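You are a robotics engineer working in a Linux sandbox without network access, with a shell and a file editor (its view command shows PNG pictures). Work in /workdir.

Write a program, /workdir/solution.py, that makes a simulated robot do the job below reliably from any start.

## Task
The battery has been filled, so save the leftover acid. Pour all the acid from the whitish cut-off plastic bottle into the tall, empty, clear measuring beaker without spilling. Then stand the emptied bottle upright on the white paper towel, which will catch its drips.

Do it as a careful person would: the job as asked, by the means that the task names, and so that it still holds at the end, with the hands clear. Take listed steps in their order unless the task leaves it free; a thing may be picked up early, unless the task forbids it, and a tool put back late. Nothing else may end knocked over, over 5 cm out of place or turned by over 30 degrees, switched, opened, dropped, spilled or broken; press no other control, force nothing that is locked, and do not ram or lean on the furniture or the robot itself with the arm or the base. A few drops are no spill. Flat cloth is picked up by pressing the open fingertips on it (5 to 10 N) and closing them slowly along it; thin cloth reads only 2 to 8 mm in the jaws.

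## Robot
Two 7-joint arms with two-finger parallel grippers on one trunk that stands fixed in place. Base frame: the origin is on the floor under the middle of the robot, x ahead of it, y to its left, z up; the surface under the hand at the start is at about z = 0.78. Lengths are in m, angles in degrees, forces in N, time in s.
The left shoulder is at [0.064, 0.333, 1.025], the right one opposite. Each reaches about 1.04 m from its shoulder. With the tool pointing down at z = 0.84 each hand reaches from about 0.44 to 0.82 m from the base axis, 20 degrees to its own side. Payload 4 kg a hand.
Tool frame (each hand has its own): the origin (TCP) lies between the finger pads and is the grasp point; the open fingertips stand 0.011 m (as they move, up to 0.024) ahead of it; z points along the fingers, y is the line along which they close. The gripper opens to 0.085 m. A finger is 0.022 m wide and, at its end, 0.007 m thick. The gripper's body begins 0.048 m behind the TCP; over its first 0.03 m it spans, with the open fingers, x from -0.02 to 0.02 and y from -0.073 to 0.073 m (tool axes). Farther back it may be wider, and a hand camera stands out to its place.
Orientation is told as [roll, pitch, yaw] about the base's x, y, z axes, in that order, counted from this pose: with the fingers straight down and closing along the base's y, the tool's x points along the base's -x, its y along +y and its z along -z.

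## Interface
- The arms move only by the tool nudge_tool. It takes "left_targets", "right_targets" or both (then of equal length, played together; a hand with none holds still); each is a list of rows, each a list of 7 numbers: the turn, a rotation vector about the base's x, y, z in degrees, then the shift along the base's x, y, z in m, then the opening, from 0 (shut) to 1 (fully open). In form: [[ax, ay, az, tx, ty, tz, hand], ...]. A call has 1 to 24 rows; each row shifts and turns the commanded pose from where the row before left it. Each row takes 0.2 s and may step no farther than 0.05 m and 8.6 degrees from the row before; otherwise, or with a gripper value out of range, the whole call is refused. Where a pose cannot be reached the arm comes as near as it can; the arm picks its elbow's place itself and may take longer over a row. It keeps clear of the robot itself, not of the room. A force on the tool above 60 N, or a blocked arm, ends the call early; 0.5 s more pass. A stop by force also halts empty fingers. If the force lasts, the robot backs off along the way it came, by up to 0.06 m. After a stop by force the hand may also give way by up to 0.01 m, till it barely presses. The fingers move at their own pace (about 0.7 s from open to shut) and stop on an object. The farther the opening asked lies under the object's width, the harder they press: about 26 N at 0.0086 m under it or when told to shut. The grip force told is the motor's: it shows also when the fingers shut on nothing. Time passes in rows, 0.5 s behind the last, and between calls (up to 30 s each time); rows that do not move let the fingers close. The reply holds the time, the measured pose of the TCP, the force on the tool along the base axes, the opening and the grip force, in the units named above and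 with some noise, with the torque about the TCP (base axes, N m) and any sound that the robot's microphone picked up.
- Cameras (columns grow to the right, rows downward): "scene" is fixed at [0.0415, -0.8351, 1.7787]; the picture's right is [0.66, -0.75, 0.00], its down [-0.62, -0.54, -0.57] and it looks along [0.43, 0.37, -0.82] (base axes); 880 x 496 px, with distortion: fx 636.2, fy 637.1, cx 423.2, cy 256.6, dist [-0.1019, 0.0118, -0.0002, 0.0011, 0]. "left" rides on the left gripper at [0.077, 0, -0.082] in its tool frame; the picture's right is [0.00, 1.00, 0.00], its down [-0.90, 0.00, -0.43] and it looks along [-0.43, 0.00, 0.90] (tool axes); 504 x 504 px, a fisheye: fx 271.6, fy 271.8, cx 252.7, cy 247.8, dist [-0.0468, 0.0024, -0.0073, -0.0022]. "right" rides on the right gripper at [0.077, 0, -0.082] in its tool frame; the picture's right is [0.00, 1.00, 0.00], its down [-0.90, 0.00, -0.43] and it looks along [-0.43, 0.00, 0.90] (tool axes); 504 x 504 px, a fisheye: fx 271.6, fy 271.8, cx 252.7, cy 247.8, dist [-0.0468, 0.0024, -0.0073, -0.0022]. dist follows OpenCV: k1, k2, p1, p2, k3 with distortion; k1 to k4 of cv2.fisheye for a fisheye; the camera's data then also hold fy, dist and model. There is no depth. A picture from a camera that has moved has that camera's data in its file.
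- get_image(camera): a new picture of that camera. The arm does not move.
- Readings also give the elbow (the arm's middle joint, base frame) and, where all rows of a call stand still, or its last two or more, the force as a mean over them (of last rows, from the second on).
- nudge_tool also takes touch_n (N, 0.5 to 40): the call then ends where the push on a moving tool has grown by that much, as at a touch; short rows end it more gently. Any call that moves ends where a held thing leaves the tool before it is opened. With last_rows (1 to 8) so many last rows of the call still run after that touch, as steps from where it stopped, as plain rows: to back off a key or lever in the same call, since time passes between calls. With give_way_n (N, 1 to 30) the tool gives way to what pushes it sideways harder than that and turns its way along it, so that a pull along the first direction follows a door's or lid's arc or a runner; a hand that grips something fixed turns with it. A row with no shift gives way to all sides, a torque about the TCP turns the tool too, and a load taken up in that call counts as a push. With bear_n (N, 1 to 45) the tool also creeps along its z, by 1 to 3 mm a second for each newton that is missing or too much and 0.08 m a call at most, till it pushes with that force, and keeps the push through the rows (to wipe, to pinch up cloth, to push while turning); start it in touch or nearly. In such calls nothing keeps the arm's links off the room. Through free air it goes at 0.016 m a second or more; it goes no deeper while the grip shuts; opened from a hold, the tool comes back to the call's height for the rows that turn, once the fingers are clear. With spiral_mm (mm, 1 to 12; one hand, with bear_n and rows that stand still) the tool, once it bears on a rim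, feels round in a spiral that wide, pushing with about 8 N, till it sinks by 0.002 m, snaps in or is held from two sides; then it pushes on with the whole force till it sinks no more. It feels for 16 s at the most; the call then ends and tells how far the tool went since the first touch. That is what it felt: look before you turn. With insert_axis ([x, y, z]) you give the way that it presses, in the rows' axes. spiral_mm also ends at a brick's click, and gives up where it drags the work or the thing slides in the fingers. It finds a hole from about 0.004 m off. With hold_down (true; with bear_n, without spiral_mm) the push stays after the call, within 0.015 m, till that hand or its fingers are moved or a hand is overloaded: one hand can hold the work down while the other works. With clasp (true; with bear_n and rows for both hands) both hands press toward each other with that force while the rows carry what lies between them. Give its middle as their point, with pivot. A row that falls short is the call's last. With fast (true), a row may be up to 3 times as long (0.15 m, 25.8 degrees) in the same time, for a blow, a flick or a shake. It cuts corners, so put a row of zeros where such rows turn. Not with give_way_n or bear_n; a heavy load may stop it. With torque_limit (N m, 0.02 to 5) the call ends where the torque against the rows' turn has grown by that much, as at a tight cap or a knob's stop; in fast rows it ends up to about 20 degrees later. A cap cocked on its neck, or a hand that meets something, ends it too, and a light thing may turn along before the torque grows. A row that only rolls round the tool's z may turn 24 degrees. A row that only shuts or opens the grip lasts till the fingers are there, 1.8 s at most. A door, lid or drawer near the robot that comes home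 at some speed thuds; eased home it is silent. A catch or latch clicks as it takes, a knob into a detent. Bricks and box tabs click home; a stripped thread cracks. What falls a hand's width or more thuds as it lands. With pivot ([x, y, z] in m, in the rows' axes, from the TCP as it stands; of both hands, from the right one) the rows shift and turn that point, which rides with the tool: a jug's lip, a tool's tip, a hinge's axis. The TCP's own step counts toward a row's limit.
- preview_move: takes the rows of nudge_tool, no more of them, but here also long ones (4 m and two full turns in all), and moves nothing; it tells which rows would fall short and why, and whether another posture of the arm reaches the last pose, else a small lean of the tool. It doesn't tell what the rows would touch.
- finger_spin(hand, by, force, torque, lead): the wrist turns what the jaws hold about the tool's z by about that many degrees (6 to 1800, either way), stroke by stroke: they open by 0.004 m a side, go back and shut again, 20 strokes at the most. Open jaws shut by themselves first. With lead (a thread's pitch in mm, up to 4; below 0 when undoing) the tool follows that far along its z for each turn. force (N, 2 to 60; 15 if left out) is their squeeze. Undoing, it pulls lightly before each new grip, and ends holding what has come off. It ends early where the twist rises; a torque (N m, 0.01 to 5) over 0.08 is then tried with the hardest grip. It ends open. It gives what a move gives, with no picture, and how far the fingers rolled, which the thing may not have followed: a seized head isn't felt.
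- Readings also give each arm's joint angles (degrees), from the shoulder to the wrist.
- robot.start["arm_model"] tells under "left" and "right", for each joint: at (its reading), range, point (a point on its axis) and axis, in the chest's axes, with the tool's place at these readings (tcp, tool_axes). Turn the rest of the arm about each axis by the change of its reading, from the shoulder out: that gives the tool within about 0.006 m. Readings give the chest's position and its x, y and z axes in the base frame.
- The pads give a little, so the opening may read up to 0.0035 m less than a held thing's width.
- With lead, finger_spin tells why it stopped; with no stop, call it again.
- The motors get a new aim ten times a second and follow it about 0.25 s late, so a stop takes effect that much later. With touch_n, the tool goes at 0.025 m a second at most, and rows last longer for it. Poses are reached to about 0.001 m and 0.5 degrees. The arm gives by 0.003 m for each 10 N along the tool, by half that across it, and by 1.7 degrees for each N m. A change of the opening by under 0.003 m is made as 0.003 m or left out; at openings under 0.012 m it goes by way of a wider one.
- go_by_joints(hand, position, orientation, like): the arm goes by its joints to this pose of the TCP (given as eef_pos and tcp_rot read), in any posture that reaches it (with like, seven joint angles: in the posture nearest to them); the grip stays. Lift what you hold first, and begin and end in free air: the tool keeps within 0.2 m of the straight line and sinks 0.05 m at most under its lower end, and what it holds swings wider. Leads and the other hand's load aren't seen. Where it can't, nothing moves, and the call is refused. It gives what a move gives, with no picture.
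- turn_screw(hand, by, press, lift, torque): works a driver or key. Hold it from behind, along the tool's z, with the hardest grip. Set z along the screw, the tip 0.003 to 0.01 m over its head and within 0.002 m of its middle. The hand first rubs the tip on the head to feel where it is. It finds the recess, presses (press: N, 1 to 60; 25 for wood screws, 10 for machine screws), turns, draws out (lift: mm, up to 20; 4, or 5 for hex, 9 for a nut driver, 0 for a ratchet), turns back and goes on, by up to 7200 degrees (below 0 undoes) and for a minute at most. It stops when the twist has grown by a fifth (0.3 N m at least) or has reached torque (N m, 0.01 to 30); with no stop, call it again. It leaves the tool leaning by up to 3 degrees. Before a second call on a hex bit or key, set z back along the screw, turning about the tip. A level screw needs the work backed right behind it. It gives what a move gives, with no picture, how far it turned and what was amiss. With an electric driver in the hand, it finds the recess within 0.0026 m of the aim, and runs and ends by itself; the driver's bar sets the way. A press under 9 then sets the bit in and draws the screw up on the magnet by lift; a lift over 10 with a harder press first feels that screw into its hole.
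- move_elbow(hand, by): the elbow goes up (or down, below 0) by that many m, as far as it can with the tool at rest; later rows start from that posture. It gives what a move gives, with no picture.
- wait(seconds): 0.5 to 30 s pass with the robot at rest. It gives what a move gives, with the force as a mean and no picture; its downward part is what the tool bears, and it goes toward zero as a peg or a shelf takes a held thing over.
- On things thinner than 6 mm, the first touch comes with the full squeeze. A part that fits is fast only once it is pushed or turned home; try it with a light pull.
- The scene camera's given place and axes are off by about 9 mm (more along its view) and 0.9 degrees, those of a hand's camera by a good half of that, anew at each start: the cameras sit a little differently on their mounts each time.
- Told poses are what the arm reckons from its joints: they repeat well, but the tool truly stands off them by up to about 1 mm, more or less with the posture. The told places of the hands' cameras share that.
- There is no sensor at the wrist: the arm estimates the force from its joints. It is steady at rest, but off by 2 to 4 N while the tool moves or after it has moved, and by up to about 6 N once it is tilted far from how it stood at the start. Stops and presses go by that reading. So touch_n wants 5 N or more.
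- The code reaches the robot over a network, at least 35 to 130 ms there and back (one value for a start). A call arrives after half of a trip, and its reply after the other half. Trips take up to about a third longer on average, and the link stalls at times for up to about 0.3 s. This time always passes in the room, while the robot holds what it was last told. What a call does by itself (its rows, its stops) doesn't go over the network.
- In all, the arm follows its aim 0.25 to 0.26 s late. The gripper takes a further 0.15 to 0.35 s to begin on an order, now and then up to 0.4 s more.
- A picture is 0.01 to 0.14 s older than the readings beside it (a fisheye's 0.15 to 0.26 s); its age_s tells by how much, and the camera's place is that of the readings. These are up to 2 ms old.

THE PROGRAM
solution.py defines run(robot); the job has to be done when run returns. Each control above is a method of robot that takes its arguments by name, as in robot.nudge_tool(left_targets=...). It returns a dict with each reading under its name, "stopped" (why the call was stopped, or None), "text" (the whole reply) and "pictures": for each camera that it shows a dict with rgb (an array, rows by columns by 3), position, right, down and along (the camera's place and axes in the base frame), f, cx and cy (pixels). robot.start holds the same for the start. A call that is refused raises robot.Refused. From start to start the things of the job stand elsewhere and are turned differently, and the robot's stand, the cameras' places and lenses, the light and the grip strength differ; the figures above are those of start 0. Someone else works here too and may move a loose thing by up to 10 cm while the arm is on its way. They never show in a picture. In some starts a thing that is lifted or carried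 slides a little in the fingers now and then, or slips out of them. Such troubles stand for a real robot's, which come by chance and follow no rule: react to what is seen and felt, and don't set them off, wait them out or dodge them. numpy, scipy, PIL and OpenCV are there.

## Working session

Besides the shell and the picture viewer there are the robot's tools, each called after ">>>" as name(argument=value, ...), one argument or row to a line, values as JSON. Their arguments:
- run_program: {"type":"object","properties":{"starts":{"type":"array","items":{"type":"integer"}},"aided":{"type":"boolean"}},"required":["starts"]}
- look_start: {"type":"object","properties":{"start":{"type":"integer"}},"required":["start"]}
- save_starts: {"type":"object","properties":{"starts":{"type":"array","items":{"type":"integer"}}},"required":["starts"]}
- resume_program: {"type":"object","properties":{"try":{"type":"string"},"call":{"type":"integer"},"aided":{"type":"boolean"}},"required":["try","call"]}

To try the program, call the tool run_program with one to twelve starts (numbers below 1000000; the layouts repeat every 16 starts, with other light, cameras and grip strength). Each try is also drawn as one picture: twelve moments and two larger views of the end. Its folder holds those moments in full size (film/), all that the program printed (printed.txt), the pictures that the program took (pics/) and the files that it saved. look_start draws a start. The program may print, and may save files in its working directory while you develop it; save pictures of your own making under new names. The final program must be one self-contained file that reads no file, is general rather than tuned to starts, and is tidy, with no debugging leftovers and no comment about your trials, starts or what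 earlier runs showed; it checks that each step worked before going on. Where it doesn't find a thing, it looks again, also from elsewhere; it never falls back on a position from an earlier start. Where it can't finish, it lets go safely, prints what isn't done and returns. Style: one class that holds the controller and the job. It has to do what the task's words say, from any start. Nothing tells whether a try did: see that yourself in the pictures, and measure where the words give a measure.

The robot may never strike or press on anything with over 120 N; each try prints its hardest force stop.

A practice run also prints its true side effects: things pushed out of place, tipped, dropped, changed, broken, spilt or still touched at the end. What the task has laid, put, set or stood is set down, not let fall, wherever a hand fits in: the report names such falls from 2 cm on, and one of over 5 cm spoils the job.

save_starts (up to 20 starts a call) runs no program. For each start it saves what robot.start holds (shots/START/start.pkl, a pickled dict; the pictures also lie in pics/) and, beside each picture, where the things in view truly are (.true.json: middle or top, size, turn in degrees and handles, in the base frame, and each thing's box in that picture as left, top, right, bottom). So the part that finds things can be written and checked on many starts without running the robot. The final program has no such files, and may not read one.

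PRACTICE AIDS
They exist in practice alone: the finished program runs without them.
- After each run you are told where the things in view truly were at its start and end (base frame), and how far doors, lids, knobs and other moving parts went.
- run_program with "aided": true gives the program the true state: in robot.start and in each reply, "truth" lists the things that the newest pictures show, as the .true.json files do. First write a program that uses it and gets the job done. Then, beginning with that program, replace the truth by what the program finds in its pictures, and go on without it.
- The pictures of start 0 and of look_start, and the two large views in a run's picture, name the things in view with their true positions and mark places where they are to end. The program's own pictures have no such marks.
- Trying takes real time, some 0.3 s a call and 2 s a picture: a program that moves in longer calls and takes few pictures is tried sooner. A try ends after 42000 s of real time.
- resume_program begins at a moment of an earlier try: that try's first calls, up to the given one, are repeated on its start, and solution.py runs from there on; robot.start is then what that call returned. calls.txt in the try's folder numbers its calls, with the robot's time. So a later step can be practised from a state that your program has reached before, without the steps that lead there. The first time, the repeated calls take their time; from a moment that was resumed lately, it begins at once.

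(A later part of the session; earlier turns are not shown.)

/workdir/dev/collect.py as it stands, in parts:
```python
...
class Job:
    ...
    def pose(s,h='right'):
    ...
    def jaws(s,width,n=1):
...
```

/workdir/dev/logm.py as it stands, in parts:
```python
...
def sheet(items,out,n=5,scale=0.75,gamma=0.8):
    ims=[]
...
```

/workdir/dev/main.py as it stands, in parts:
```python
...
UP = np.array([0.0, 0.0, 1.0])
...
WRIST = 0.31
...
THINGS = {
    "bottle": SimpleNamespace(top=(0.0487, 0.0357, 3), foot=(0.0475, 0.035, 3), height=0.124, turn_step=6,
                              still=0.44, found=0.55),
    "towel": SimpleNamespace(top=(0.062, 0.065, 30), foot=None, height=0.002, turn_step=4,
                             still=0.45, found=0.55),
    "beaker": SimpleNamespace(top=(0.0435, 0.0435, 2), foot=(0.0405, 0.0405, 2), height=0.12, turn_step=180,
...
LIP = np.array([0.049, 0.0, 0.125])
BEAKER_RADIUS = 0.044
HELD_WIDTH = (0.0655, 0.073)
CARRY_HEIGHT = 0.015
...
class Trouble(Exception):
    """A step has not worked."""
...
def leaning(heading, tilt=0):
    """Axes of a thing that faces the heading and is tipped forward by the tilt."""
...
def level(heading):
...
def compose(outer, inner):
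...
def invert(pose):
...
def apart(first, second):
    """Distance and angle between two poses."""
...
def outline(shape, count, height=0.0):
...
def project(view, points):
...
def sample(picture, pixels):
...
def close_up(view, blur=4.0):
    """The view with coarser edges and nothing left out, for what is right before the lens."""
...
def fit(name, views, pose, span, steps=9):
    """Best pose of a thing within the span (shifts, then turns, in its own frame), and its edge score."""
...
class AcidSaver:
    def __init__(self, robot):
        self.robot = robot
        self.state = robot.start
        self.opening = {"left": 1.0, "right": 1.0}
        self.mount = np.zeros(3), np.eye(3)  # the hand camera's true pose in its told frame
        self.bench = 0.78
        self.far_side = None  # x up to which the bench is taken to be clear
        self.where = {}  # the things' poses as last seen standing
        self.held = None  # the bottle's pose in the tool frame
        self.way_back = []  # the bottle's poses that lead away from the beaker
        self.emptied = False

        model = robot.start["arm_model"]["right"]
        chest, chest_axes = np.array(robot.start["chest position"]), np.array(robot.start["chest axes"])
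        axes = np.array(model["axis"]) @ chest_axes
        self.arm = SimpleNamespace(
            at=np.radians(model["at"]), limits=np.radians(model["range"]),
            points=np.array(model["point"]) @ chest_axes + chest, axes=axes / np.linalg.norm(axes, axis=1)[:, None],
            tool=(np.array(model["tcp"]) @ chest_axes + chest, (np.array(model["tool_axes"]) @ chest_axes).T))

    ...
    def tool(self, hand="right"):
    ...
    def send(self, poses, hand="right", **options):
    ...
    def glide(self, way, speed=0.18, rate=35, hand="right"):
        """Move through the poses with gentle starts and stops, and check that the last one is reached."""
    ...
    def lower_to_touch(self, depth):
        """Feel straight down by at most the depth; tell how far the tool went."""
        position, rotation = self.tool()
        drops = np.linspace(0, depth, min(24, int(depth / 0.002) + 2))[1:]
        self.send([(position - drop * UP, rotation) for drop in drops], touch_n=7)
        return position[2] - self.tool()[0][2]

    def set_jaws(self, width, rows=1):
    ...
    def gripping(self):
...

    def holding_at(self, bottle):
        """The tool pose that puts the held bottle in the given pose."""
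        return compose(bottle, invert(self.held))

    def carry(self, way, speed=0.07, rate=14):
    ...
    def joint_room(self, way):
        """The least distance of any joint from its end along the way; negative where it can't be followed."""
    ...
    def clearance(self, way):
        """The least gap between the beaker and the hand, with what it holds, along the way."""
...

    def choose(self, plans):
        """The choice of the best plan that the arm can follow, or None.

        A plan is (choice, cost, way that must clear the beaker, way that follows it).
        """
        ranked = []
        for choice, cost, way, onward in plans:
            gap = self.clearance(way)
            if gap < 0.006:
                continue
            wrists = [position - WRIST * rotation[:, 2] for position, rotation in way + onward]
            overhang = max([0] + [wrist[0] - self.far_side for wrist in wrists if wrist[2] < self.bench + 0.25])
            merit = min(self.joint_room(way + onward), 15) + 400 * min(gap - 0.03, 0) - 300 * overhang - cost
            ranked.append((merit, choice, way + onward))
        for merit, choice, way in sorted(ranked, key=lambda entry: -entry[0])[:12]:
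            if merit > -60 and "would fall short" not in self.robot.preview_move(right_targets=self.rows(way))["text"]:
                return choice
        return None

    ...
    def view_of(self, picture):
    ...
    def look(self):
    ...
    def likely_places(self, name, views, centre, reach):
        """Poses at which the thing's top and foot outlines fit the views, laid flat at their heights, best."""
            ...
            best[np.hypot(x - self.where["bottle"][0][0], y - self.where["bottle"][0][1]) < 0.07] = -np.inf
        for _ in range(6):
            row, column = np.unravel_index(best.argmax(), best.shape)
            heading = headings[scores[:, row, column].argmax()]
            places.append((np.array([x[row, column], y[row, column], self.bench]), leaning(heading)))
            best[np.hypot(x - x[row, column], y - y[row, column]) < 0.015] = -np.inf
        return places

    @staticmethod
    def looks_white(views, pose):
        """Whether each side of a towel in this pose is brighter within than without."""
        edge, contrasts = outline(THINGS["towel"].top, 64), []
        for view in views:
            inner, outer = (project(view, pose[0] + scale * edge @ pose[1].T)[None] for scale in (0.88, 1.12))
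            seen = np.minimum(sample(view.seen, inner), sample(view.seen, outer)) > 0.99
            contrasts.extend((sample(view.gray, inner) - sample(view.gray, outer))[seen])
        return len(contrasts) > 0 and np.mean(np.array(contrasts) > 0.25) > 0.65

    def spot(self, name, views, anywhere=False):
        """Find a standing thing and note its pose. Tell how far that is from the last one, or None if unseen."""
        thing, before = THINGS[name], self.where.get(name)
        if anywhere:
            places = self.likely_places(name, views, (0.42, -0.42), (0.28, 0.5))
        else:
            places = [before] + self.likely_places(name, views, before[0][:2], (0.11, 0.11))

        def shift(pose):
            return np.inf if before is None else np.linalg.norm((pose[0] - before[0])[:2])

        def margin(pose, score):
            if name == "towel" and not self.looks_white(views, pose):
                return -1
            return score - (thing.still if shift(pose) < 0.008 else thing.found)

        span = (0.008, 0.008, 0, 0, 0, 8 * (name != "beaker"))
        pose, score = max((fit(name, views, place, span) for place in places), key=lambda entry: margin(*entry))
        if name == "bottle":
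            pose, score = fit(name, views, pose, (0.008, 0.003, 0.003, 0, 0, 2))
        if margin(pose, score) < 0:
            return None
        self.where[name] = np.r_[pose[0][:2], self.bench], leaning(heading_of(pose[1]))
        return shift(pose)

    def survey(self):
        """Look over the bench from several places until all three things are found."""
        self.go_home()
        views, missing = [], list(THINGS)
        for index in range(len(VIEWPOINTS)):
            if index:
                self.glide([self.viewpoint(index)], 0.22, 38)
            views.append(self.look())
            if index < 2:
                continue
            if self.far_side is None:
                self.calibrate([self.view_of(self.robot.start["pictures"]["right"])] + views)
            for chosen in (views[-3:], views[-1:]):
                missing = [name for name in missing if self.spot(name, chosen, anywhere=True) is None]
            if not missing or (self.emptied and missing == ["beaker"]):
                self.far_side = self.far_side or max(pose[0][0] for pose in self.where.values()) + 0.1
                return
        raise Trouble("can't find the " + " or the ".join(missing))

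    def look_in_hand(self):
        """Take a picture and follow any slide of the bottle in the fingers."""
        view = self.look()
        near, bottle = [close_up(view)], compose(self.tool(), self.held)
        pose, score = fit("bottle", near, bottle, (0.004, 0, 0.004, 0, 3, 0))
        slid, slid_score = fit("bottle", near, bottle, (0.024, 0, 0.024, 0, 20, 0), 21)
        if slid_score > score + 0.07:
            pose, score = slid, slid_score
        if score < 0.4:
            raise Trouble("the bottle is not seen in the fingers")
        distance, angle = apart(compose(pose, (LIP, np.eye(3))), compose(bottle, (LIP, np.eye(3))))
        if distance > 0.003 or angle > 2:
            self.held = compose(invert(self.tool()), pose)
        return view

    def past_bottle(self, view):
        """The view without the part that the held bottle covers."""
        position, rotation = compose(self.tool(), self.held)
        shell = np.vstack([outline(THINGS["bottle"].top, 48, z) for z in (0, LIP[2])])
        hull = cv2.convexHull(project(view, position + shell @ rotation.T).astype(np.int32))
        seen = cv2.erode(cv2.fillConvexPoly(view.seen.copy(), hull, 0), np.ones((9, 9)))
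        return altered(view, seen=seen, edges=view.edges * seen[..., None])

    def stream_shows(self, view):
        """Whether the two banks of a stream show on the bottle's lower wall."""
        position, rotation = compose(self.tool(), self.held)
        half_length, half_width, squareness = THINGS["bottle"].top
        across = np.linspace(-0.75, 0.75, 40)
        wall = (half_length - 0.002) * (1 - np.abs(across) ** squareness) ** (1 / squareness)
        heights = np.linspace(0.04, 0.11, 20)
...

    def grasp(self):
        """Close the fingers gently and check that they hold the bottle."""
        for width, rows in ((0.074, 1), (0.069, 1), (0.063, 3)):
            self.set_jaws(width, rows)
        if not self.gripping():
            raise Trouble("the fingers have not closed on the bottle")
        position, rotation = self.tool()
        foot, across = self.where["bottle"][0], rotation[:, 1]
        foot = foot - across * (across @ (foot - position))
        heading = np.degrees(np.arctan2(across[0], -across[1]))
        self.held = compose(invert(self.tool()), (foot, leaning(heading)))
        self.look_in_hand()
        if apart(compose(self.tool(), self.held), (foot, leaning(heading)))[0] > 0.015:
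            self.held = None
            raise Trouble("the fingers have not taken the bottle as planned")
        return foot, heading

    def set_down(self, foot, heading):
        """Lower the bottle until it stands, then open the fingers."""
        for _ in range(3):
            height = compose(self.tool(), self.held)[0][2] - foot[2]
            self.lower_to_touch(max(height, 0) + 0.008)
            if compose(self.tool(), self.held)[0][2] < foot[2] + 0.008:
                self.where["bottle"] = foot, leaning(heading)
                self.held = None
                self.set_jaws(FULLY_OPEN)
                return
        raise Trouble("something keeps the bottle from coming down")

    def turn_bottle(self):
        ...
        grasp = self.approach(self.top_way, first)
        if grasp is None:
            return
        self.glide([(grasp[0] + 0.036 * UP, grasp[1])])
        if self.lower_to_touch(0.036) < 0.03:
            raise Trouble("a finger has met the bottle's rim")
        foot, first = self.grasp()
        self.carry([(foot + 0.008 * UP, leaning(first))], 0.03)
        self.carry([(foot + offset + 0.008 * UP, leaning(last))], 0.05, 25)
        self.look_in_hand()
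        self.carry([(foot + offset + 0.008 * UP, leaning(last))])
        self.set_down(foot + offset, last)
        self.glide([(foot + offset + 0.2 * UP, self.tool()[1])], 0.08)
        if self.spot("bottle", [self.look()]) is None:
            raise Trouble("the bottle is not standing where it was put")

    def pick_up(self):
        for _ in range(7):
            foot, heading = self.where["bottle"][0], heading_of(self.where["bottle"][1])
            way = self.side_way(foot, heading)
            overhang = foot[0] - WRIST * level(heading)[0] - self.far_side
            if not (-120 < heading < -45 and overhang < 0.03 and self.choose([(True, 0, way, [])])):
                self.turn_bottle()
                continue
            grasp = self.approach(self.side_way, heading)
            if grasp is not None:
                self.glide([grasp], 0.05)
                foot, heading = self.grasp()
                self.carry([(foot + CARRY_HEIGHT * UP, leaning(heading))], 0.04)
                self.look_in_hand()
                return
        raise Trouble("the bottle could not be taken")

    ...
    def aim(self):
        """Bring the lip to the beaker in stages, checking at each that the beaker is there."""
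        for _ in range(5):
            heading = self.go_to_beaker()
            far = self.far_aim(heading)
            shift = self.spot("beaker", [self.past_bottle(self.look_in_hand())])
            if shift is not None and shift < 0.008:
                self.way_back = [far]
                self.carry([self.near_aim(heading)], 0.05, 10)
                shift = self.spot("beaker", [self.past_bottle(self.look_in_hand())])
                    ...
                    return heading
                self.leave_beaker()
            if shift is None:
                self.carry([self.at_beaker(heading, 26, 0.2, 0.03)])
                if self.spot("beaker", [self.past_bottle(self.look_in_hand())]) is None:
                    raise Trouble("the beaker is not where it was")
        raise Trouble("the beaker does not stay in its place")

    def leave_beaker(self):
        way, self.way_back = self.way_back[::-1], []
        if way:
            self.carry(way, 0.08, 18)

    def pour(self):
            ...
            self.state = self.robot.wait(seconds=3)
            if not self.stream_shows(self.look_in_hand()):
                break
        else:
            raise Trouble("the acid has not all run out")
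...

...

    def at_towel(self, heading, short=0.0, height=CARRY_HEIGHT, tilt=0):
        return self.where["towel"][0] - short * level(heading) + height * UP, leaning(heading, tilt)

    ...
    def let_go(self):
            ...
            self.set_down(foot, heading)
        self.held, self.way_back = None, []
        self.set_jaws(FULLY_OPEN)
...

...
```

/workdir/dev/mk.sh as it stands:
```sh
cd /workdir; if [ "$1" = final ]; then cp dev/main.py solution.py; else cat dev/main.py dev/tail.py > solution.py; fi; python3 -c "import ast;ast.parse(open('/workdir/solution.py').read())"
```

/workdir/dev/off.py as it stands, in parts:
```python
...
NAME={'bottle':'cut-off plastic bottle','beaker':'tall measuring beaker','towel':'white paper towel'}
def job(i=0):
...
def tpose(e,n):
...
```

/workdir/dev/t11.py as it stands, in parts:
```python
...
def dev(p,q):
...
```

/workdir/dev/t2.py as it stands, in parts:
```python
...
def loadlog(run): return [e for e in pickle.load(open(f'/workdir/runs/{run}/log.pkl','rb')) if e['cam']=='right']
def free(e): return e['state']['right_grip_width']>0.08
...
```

```bash
cd /workdir/dev; python3 - <<'E'
from t2 import *
from logm import sheet
it=[]
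for r,idx in (('010_start17',[8,10,15,16,17,18,19,21,22,25,34,44]),('010_start26',[7,13,15,16,17,20,25,26,27,28,35,38])):
    L=loadlog(r); it+=[(r[4:]+' '+L[i]['tag'],L[i]['pic']['rgb']) for i in idx]
sheet(it,'/workdir/pics/m1.png',6,0.62)
import glob
for r in sorted(glob.glob('/workdir/runs/0[01][0789]_*/log.pkl')):
    r=r.split('/')[-2]; L=loadlog(r)
    print(r,' '.join('%d:%.0f/%.1f'%(i,e['state']['right_finger_force'],e['state']['right_grip_width']*1e3) for i,e in enumerate(L) if not free(e) and (i%2==0 or r[-2:] in('17','26'))))
E
```

```text
007_start0 8:12/68.0 10:13/68.0 12:13/68.0 14:13/68.0 16:12/68.0 18:11/68.4
007_start9 6:25/68.8 12:23/68.0 14:23/68.0 16:21/67.7 18:21/67.7 20:21/67.7 22:20/67.7 28:24/68.8 34:17/68.0 36:18/67.7
008_start18 6:28/68.9 12:26/68.0 14:27/68.0 16:26/68.0 18:26/68.0 20:25/68.0 22:24/68.0 24:24/68.0
008_start20 8:16/68.9 10:17/68.9 12:17/68.9 14:17/68.9 16:16/68.9 18:14/68.4
008_start22 8:11/68.4 10:10/68.4 12:10/68.4 14:10/68.4 16:12/68.4 18:11/68.4
008_start27 6:24/68.8 12:25/68.4 18:17/68.0 20:16/68.0 22:16/68.0 24:17/68.0 26:16/68.0 28:16/68.0 30:16/68.0
010_start17 7:22/67.6 8:21/67.6 9:21/67.6 10:21/67.6 11:22/67.6 12:21/67.6 13:22/67.2 14:22/67.6 15:21/67.6 16:20/67.6 17:20/67.6 18:13/66.0 19:14/66.0 20:12/66.0 21:14/66.0 32:20/67.6 33:20/67.6 34:20/67.6 35:19/67.6 36:19/67.2 37:19/67.2 48:22/67.6 49:21/67.6 50:21/68.1 51:20/68.1
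010_start19 8:18/67.5 10:16/68.0 12:15/68.0 14:14/68.0 16:14/68.0 18:14/68.0
010_start21 8:11/68.4 10:11/68.4 12:11/68.4 14:11/68.4 16:11/68.4 18:11/68.4
010_start23 6:23/68.3 12:16/67.7 14:17/67.7 16:17/67.7 18:17/67.7 20:16/67.7 22:16/68.0 24:15/68.0
010_start24 8:25/68.1 10:25/68.1 12:25/68.1 14:25/68.1 16:23/68.1 18:22/68.1
010_start26 6:20/68.6 7:19/68.6 12:13/68.3 13:12/68.3 14:12/68.3 15:13/68.3 16:13/68.3 17:13/68.3 24:13/68.3 25:13/68.3 26:13/68.3 27:21/69.4 34:17/68.3 35:16/68.3 36:16/68.3 37:16/68.3 38:16/68.3 39:16/68.3 40:17/68.3 41:13/68.6 42:13/68.6 43:12/68.6 44:13/68.6 45:12/68.6 46:13/68.6
010_start28 8:20/67.7 10:20/67.7 12:19/67.7 14:21/67.7 16:19/67.7 18:19/67.7
010_start29 8:22/67.7 10:22/67.7 12:22/67.7 14:22/67.7 16:21/67.7 18:20/67.7
010_start30 6:29/68.6 12:23/67.9 14:23/67.9 16:23/67.5 18:23/67.5 20:22/67.9 22:21/67.9 24:21/67.9
010_start31 6:24/68.0 12:22/67.2 14:23/67.2 16:23/67.2 18:22/67.2 20:22/67.2 22:21/67.2 24:21/67.2
```

View /workdir/pics/m1.png

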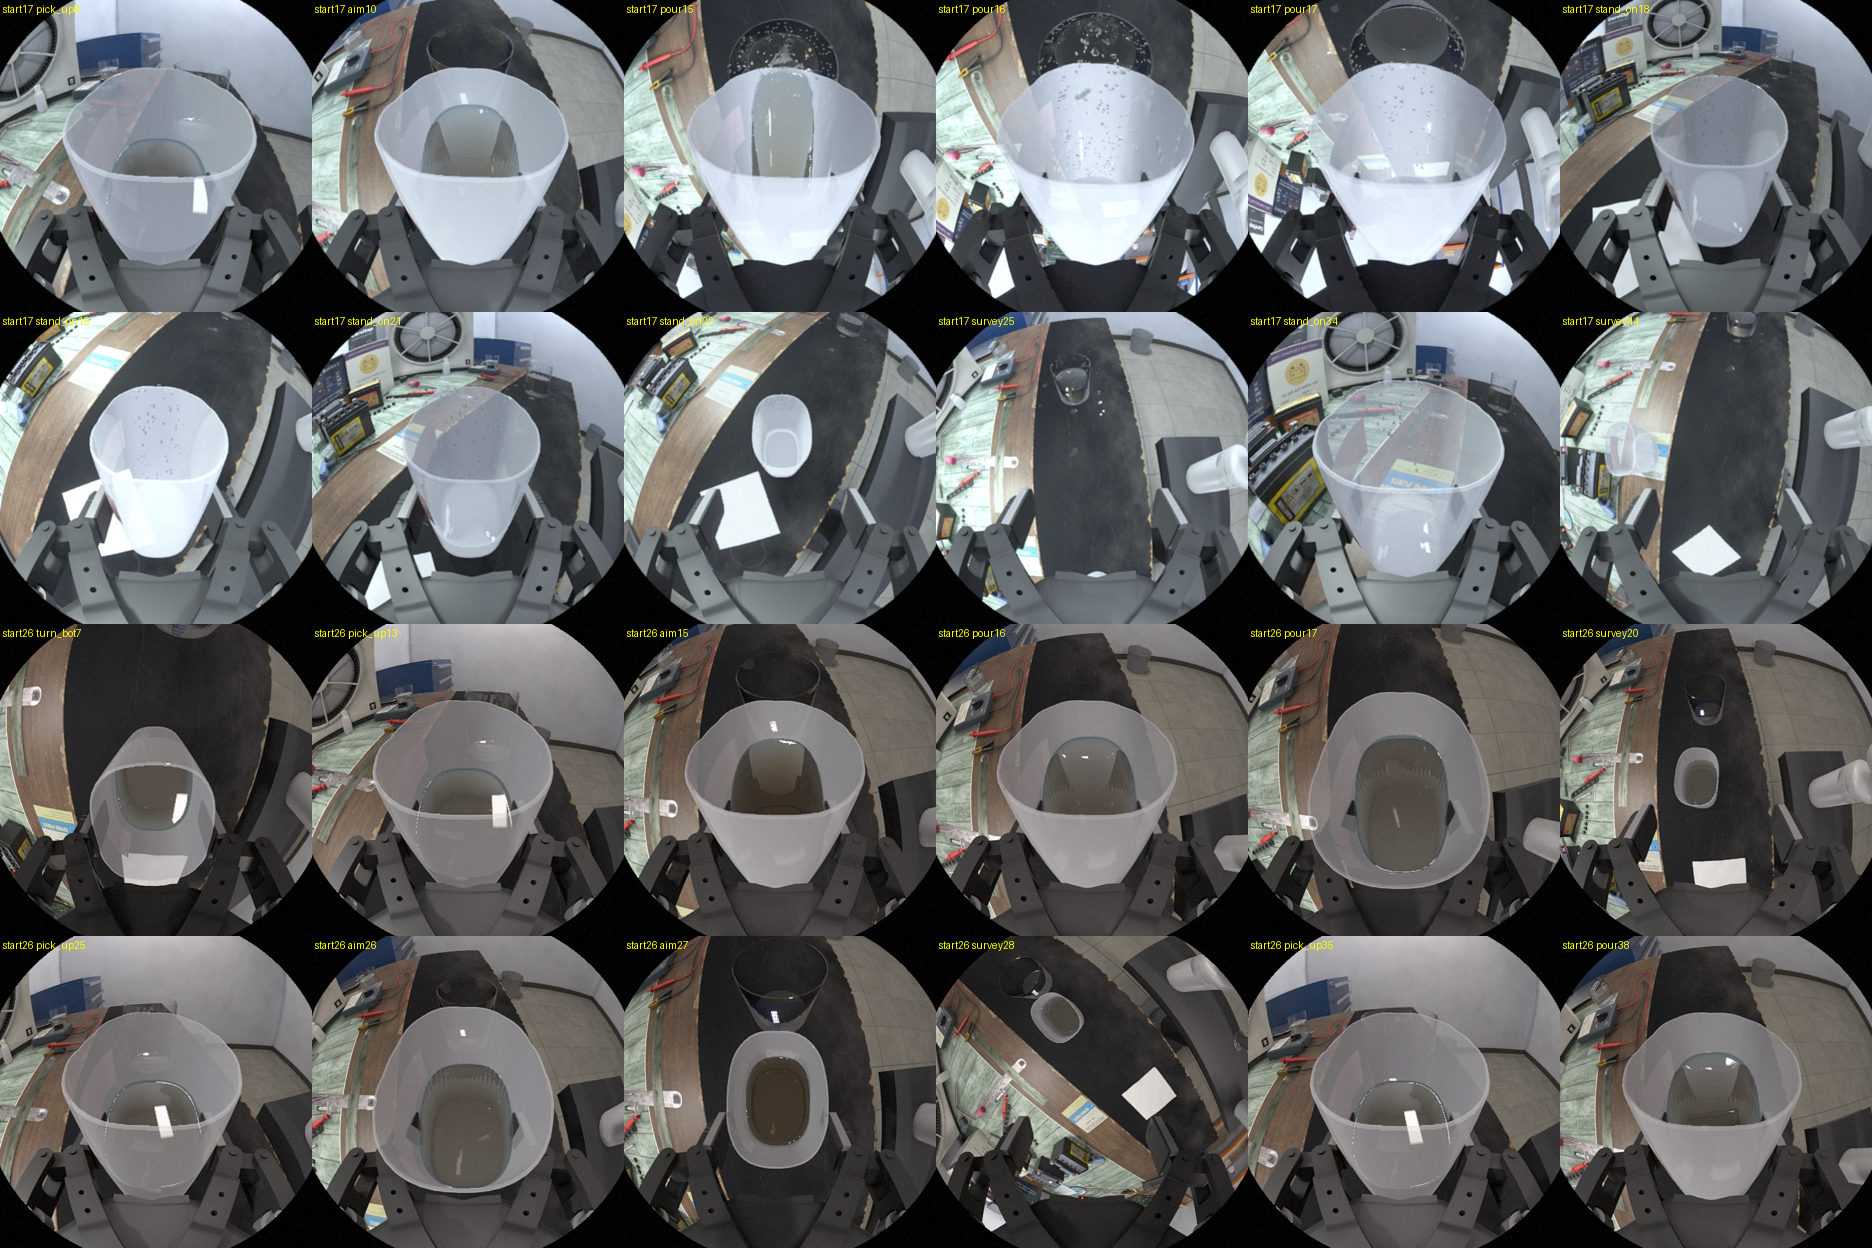

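```bash
cd /workdir/dev; cat > t14.py <<'E'
from t2 import *
import glob,sys
from multiprocessing import Pool
def stats(views,pose):
    edge=outline(THINGS['towel'].top,64); out=[]
    for v in views:
        rings=project(v,pose[0]+np.array([0.3,0.6,0.88,1.12])[:,None,None]*edge@pose[1].T)
        g=sample(v.gray,rings); sn=sample(v.seen,rings)>0.99
        if sn[3].sum()<20 or sn[:3].sum()<60: continue
        inn=g[:3][sn[:3]]; o=g[3][sn[3]]; both=sn[2]&sn[3]
        out.append((np.mean((g[2]-g[3])[both]>0.25),np.mean((g[2]-g[3])[both]>0.8),np.mean(inn>np.percentile(o,75)),np.mean(inn>np.median(o)+1.0),(np.percentile(inn,85)-np.percentile(inn,15))/max(np.median(inn)-np.median(o),.1)))
    return np.mean(out,0) if out else np.zeros(5)
def work(r):
    L=loadlog(r); j=job(); rows=[]
    for i,e in enumerate(L):
        if not e['tag'].startswith(('survey','stand')) or e['tag'] in('survey1','survey2'): continue
        k=L[min(i+1,len(L)-1)]; j.mount=k['mount']; j.bench=k['bench']; v=j.view_of(e['pic']); tp=tpose(e,'towel')
        sets=[[v]]
        if e['tag'].startswith('survey') and L[i-2]['tag'].startswith('survey'): sets.append([j.view_of(x['pic']) for x in L[i-2:i+1]])
        for V in sets:
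            places=[tp]+(j.likely_places('towel',V,(0.42,-0.42),(0.28,0.5)) if e['tag'].startswith('survey') else j.likely_places('towel',V,tp[0][:2],(0.11,0.11)))
            got=False
            for p in places:
                p,s=fit('towel',V,p,(0.008,0.008,0,0,0,8)); d=np.linalg.norm(p[0]-tp[0])
                if d<0.012:
                    if got: continue
                    got=True
                if s>0.42: rows.append((r,e['tag'],len(V),free(e),d,s,*stats(V,p)))
    return rows
if __name__=='__main__':
    R=[x.split('/')[-2] for x in sorted(glob.glob('/workdir/runs/0[01][08]_*/log.pkl'))]
    rows=sum(Pool(2).map(work,R),[]); pickle.dump(rows,open('towel.pkl','wb'))
    for name,sel in (('true free',lambda x:x[4]<.012 and x[3]),('true held',lambda x:x[4]<.012 and not x[3]),('near false',lambda x:.012<=x[4]<.05),('far false',lambda x:x[4]>=.05)):
        A=np.array([x[5:] for x in rows if sel(x)]); print(name,len(A)); print(np.round(np.percentile(A,[0,5,50,95,100],axis=0),2))
    for x in rows:
        if x[4]>=.012 and x[5]>0.55 and x[6]>.6: print(x[:4],np.round(x[4:],2))
E
time python3 t14.py
```

```text
true free 52
[[0.5  0.73 0.64 0.97 0.97 0.01]
 [0.54 0.77 0.69 0.98 0.99 0.03]
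 [0.81 0.98 0.95 1.   1.   0.2 ]
 [0.92 1.   1.   1.   1.   0.82]
 [0.92 1.   1.   1.   1.   1.02]]
true held 23
[[0.43 0.79 0.72 0.83 0.82 0.32]
 [0.44 0.81 0.73 0.84 0.82 0.37]
 [0.56 0.96 0.79 0.97 0.94 0.57]
 [0.77 1.   0.96 0.98 0.98 1.18]
 [0.82 1.   1.   0.98 0.98 1.44]]
near false 36
[[0.42 0.53 0.4  0.41 0.3  0.01]
 [0.42 0.56 0.42 0.65 0.7  0.03]
 [0.46 0.67 0.55 0.86 0.91 0.18]
 [0.51 0.85 0.7  0.93 0.96 1.26]
 [0.57 0.94 0.7  0.96 0.98 2.09]]
far false 184
[[ 0.42  0.    0.    0.    0.    0.  ]
 [ 0.43  0.24  0.11  0.    0.01  0.57]
 [ 0.49  0.46  0.38  0.18  0.26  9.85]
 [ 0.59  0.72  0.66  0.84  0.86 64.23]
 [ 0.77  0.97  0.97  0.9   1.   84.22]]
('008_start20', 'survey3', 1, True) [0.8  0.57 0.94 0.75 0.46 0.64 2.68]
('008_start20', 'survey3', 3, True) [0.22 0.66 0.71 0.7  0.86 0.86 0.66]
('008_start27', 'survey8', 1, True) [0.78 0.73 0.97 0.97 0.85 0.8  3.9 ]
('010_start17', 'survey3', 3, True) [0.23 0.63 0.7  0.66 0.85 0.86 0.7 ]
('010_start17', 'stand_on22', 1, True) [0.01 0.57 0.84 0.67 0.9  0.9  0.01]
('010_start17', 'survey25', 3, True) [0.31 0.63 0.7  0.66 0.86 0.86 0.63]
('010_start17', 'survey26', 1, True) [0.9  0.56 0.69 0.56 0.45 0.46 9.01]
('010_start17', 'survey27', 1, True) [0.3  0.55 0.62 0.57 0.53 0.53 2.87]
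('010_start17', 'survey28', 1, True) [0.22 0.77 0.65 0.62 0.65 0.99 0.26]
('010_start17', 'survey28', 1, True) [0.25 0.6  0.74 0.61 0.41 0.99 1.19]
('010_start23', 'survey3', 3, True) [0.22 0.58 0.88 0.82 0.85 0.85 0.82]
('010_start26', 'survey3', 3, True) [0.23 0.63 0.71 0.7  0.86 0.86 0.91]
('010_start26', 'survey30', 3, True) [0.23 0.62 0.71 0.7  0.86 0.86 0.84]
('010_start28', 'survey3', 1, True) [0.79 0.57 0.86 0.7  0.45 0.49 6.52]
real	1m2.993s
user	1m53.992s
sys	0m2.318s
```

```bash
cd /workdir/dev; cp main.py main_v2.py; python3 - <<'E'
s=open('main.py').read()
def rep(a,b):
    global s
    assert s.count(a)==1,(s.count(a),a)
    s=s.replace(a,b)
def between(a,b,new):
    global s
    i=s.index(a); k=s.index(b,i); s=s[:i]+new+s[k:]
rep('HELD_WIDTH = (0.0655, 0.073)','HELD_WIDTH = (0.063, 0.073)')
rep('''        self.far_side = None  # x up to which the bench is taken to be clear
''','''        self.clear_strip = None  # the x between which the bench is taken to be there and clear
''')
rep('''        self.held = None  # the bottle's pose in the tool frame
''','''        self.held = self.taken = None  # the bottle's pose in the tool frame, now and when it was grasped
''')
rep('''            wrists = [position - WRIST * rotation[:, 2] for position, rotation in way + onward]
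            overhang = max([0] + [wrist[0] - self.far_side for wrist in wrists if wrist[2] < self.bench + 0.25])
            merit = min(self.joint_room(way + onward), 15) + 400 * min(gap - 0.03, 0) - 300 * overhang - cost
            ranked.append((merit, choice, way + onward))
''','''            way = way + onward
            merit = min(self.joint_room(way), 15) + 400 * min(gap - 0.03, 0) - 300 * self.overhang(way) - cost
            ranked.append((merit, choice, way))
''')
rep('''    def choose(self, plans):''','''    def overhang(self, way):
        """How far the low wrist gets toward the things at the back, or the held bottle toward the bench's edge."""
        near, far = self.clear_strip
        wrists = [position - WRIST * rotation[:, 2] for position, rotation in way]
        return max([0] + [wrist[0] - far for wrist in wrists if wrist[2] < self.bench + 0.25]
                   + [near - position[0] for position, _ in way if self.held is not None])

    def choose(self, plans):''')
between('''    @staticmethod
    def looks_white''','''    def spot(self''','''    @staticmethod
    def whiteness(views, pose):
        """The share of a towel in this pose that is brighter than what lies around it."""
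        rings = np.multiply.outer((0.3, 0.6, 0.88, 1.12), outline(THINGS["towel"].top, 64))
        shares = []
        for view in views:
            pixels = project(view, pose[0] + rings @ pose[1].T)
            gray, seen = sample(view.gray, pixels), sample(view.seen, pixels) > 0.99
            within, around = gray[:3][seen[:3]], gray[3][seen[3]]
            if len(within) >= 60 and len(around) >= 20:
                shares.append(np.mean(within > np.percentile(around, 75)))
        return np.mean(shares) if shares else 0

''')
rep('''            if name == "towel" and not self.looks_white(views, pose):
''','''            if name == "towel" and self.whiteness(views, pose) < (0.94 if anywhere else 0.78):
''')
rep('''            if self.far_side is None:
''','''            if self.clear_strip is None:
''')
rep('''                self.far_side = self.far_side or max(pose[0][0] for pose in self.where.values()) + 0.1
''','''                xs = [pose[0][0] for pose in self.where.values()] + [self.where["towel"][0][0] - 0.06]
                self.clear_strip = self.clear_strip or (min(xs), max(xs) + 0.1)
''')
between('''    def look_in_hand(self):''','''    def past_bottle''','''    def look_in_hand(self):
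        """Take a picture and follow any slide of the bottle in the fingers."""
        view = self.look()
        near, bottle = [close_up(view)], compose(self.tool(), self.held)
        on_bench = np.r_[self.tool()[0][:2], self.bench], leaning(self.jaw_heading())
        pose, score = fit("bottle", near, bottle, (0.004, 0, 0.004, 0, 3, 0))
        for guess, span in ((bottle, (0.024, 0, 0.024, 0, 20, 0)), (on_bench, (0.05, 0, 0.004, 0, 0, 0))):
            other, other_score = fit("bottle", near, guess, span, 21)
            if other_score > score + 0.07:
                pose, score = other, other_score
        if score < 0.4:
            raise Trouble("the bottle is not seen in the fingers")
        distance, angle = apart(compose(pose, (LIP, np.eye(3))), compose(bottle, (LIP, np.eye(3))))
        if distance > 0.003 or angle > 2:
            self.held = compose(invert(self.tool()), pose)
        distance, angle = apart(invert(self.taken), invert(self.held))
        if distance > 0.018 or angle > 15:
            raise Trouble("the bottle has slid too far in the fingers")
        return view

    def keep_in(self, bottle):
        """Look at the bottle in the hand and, if it has slid, bring it back into the pose."""
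        held = self.held
        view = self.look_in_hand()
        if self.held is not held:
            self.carry([bottle], 0.04, 10)
        return view

''')
rep('''    def holding_at(self''','''    def jaw_heading(self):
        """The heading of a bottle that stands between the jaws."""
        across = self.tool()[1][:, 1]
        return np.degrees(np.arctan2(across[0], -across[1]))

    def holding_at(self''')
between('''    def grasp(self):''','''    def set_down''','''    def grasp(self):
        """Close the fingers gently, then firmly, and check that they hold the bottle."""
        for width, rows in ((0.074, 1), (0.069, 1), (0.058, 3)):
            self.set_jaws(width, rows)
        if not self.gripping():
            raise Trouble("the fingers have not closed on the bottle")
        position, rotation = self.tool()
        foot, across, heading = self.where["bottle"][0], rotation[:, 1], self.jaw_heading()
        foot = foot - across * (across @ (foot - position))
        self.held = self.taken = compose(invert(self.tool()), (foot, leaning(heading)))
        self.look_in_hand()
        return foot, heading

''')
rep('''        self.carry([(foot + offset + 0.008 * UP, leaning(last))], 0.05, 25)
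        self.look_in_hand()
        self.carry([(foot + offset + 0.008 * UP, leaning(last))])
''','''        turned = foot + offset + 0.008 * UP, leaning(last)
        self.carry([turned], 0.05, 25)
        self.keep_in(turned)
''')
rep('''            overhang = foot[0] - WRIST * level(heading)[0] - self.far_side
            if not (-120 < heading < -45 and overhang < 0.03 and self.choose([(True, 0, way, [])])):
''','''            if not (-120 < heading < -45 and self.overhang(way) < 0.03 and self.choose([(True, 0, way, [])])):
''')
rep('''            self.look_in_hand()
            self.send([self.holding_at(self.at_beaker''','''            self.keep_in(self.way_back[-1])
            self.send([self.holding_at(self.at_beaker''')
rep('''            if not self.stream_shows(self.look_in_hand()):
                break
''','''            held = self.held
            if not self.stream_shows(self.keep_in(self.way_back[-1])) and self.held is held:
                break
''')
between('''    def at_towel(self''','''        position, rotation = self.tool()
        self.glide([(position - 0.08''','''    def at_towel(self, heading, short=0.0, height=CARRY_HEIGHT):
        return self.where["towel"][0] - short * level(heading) + height * UP, leaning(heading)

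    def creep(self, goal):
        """Carry the bottle to the pose, in short and checked stages where it would drag the towel if it slid down."""
        begin = compose(self.tool(), self.held)
        length, done = apart(begin, goal)[0] + 1e-6, 0
        while done < length:
            to_towel = (self.where["towel"][0] - compose(self.tool(), self.held)[0])[:2]
            done += max(np.linalg.norm(to_towel) - 0.13, 0) + 0.03
            stage = between(begin, goal, min(done / length, 1))
            self.carry([stage], 0.1, 22)
            view = self.keep_in(stage)
        return view

    def plan_to_towel(self):
        """The heading in which to stand the bottle, and the detour, if any, that takes it over the beaker."""
        foot, rotation = compose(self.tool(), self.held)
        plans = []
        for heading, rise in itertools.product(range(-110, -15, 10), (0, 0.15)):
            detour = [(foot + rise * UP, rotation), self.at_towel(heading, 0, rise)] if rise else []
            way = detour + [self.at_towel(heading), self.at_towel(heading, 0.08)]
            plans.append(((heading, detour), 50 * rise, [self.holding_at(pose) for pose in way], []))
        choice = self.choose(plans)
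        if choice is None:
            raise Trouble("no way to bring the bottle to the towel")
        return choice

    def stand_on_towel(self):
        for _ in range(3):
            heading, detour = self.plan_to_towel()
            if detour:
                self.carry(detour, 0.1, 22)
            shift = self.spot("towel", [self.creep(self.at_towel(heading))])
            if shift is None:
                shift = self.spot("towel", [self.creep(self.at_towel(heading, 0.08))])
            if shift is None or shift < 0.015:
                break
        if apart(compose(self.tool(), self.held), self.at_towel(heading))[0] > 0.005:
            self.creep(self.at_towel(heading))
        self.set_down(self.where["towel"][0], heading)

''')
between('''            self.leave_beaker()
            foot = self.where["towel" if''','''        self.held, self.way_back = None, []''','''            self.leave_beaker()
            position, heading = compose(self.tool(), self.held)[0], self.jaw_heading()
            foot = np.r_[position[:2], self.bench]
            way = [(foot + np.clip(position[2] - self.bench, 0, CARRY_HEIGHT) * UP, leaning(heading))]
            if self.clearance([self.holding_at(way[0])]) < 0.003 and position[2] > self.bench + CARRY_HEIGHT:
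                foot = self.where["bottle"][0]
                way = [(np.r_[spot[:2], self.bench + height], leaning(heading))
                       for spot, height in ((position, 0.15), (foot, 0.15), (foot, CARRY_HEIGHT))]
            self.carry(way)
            self.set_down(foot, heading)
''')
open('main.py','w').write(s)
E
grep -n "far_side\|looks_white" main.py off.py; awk 'length>120{print FILENAME": "FNR": "length}' main.py; sh mk.sh
cat > t15.py <<'E'
from t2 import *
from t11 import dev
for r,idx in (('010_start17',[17,18,21]),('010_start26',[7,16,17,26,27])):
    L=loadlog(r); j=job()
    for i in idx:
        e=L[i]; j.mount=e['mount']; j.bench=e['bench']; j.state=e['state']; j.held=e['held']; v=j.view_of(e['pic']); near=[close_up(v)]; b=compose(j.tool(),j.held)
        ob=np.r_[j.tool()[0][:2],j.bench],leaning(j.jaw_heading()); t=time.time()
        F=[fit('bottle',near,b,(0.004,0,0.004,0,3,0)),fit('bottle',near,b,(0.024,0,0.024,0,20,0),21),fit('bottle',near,ob,(0.05,0,0.004,0,0,0),21)]
        print(r,e['tag'],' | '.join('%.2f %s z%.3f'%(s,dev(p,b),p[0][2]) for p,s in F),e['truth'][NAME['bottle']]['centre'],round(time.time()-t,2))
E
python3 t15.py
```

```text
off.py:13:    if n=='towel': F=[(p,s*j.looks_white(views,p)) for p,s in F]
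010_start17 pour17 0.62   0.2   0.2  -0.1 z0.995 | 0.62  -0.0   0.3   0.0 z0.995 | 0.27 111.4  77.6 -107.9 z0.784 [0.411, -0.555, 0.977] 0.31
010_start17 stand_on18 0.24  -4.0   6.2   2.1 z0.801 | 0.68  20.6 -15.7  -0.5 z0.779 | 0.67  19.6 -15.4   0.3 z0.779 [0.349, -0.032, 0.843] 0.22
010_start17 stand_on21 0.66  -0.3  -0.1  -0.2 z0.794 | 0.66  -0.3  -0.0  -0.2 z0.794 | 0.44 -86.9 -13.2   0.1 z0.781 [0.38, -0.085, 0.858] 0.27
010_start26 turn_bot7 0.84  -1.9  -5.8   0.4 z0.783 | 0.83  -2.0  -5.8   0.4 z0.783 | 0.84  -1.8  -5.7   0.1 z0.783 [0.395, -0.369, 0.847] 0.18
010_start26 pour16 0.79   2.0  -0.8  -0.8 z0.905 | 0.79   1.9  -0.8  -0.7 z0.905 | 0.36  99.4 -69.3 -34.0 z0.784 [0.387, -0.499, 0.959] 0.22
010_start26 pour17 0.44   6.1  -0.7  -4.6 z0.897 | 0.81   5.6  -2.4 -19.5 z0.887 | 0.39  57.6 -85.6 -46.6 z0.785 [0.388, -0.497, 0.944] 0.24
010_start26 aim26 0.55   6.1  -2.6  -4.6 z0.857 | 0.84   5.9  -4.1 -17.0 z0.853 | 0.67  35.4 -63.9 -25.8 z0.785 [0.407, -0.381, 0.916] 0.2
010_start26 aim27 0.13   5.7   6.0   1.4 z0.850 | 0.43   6.9 -29.5   3.5 z0.821 | 0.90  41.1 -36.5 -34.0 z0.783 [0.4, -0.446, 0.848] 0.14
```

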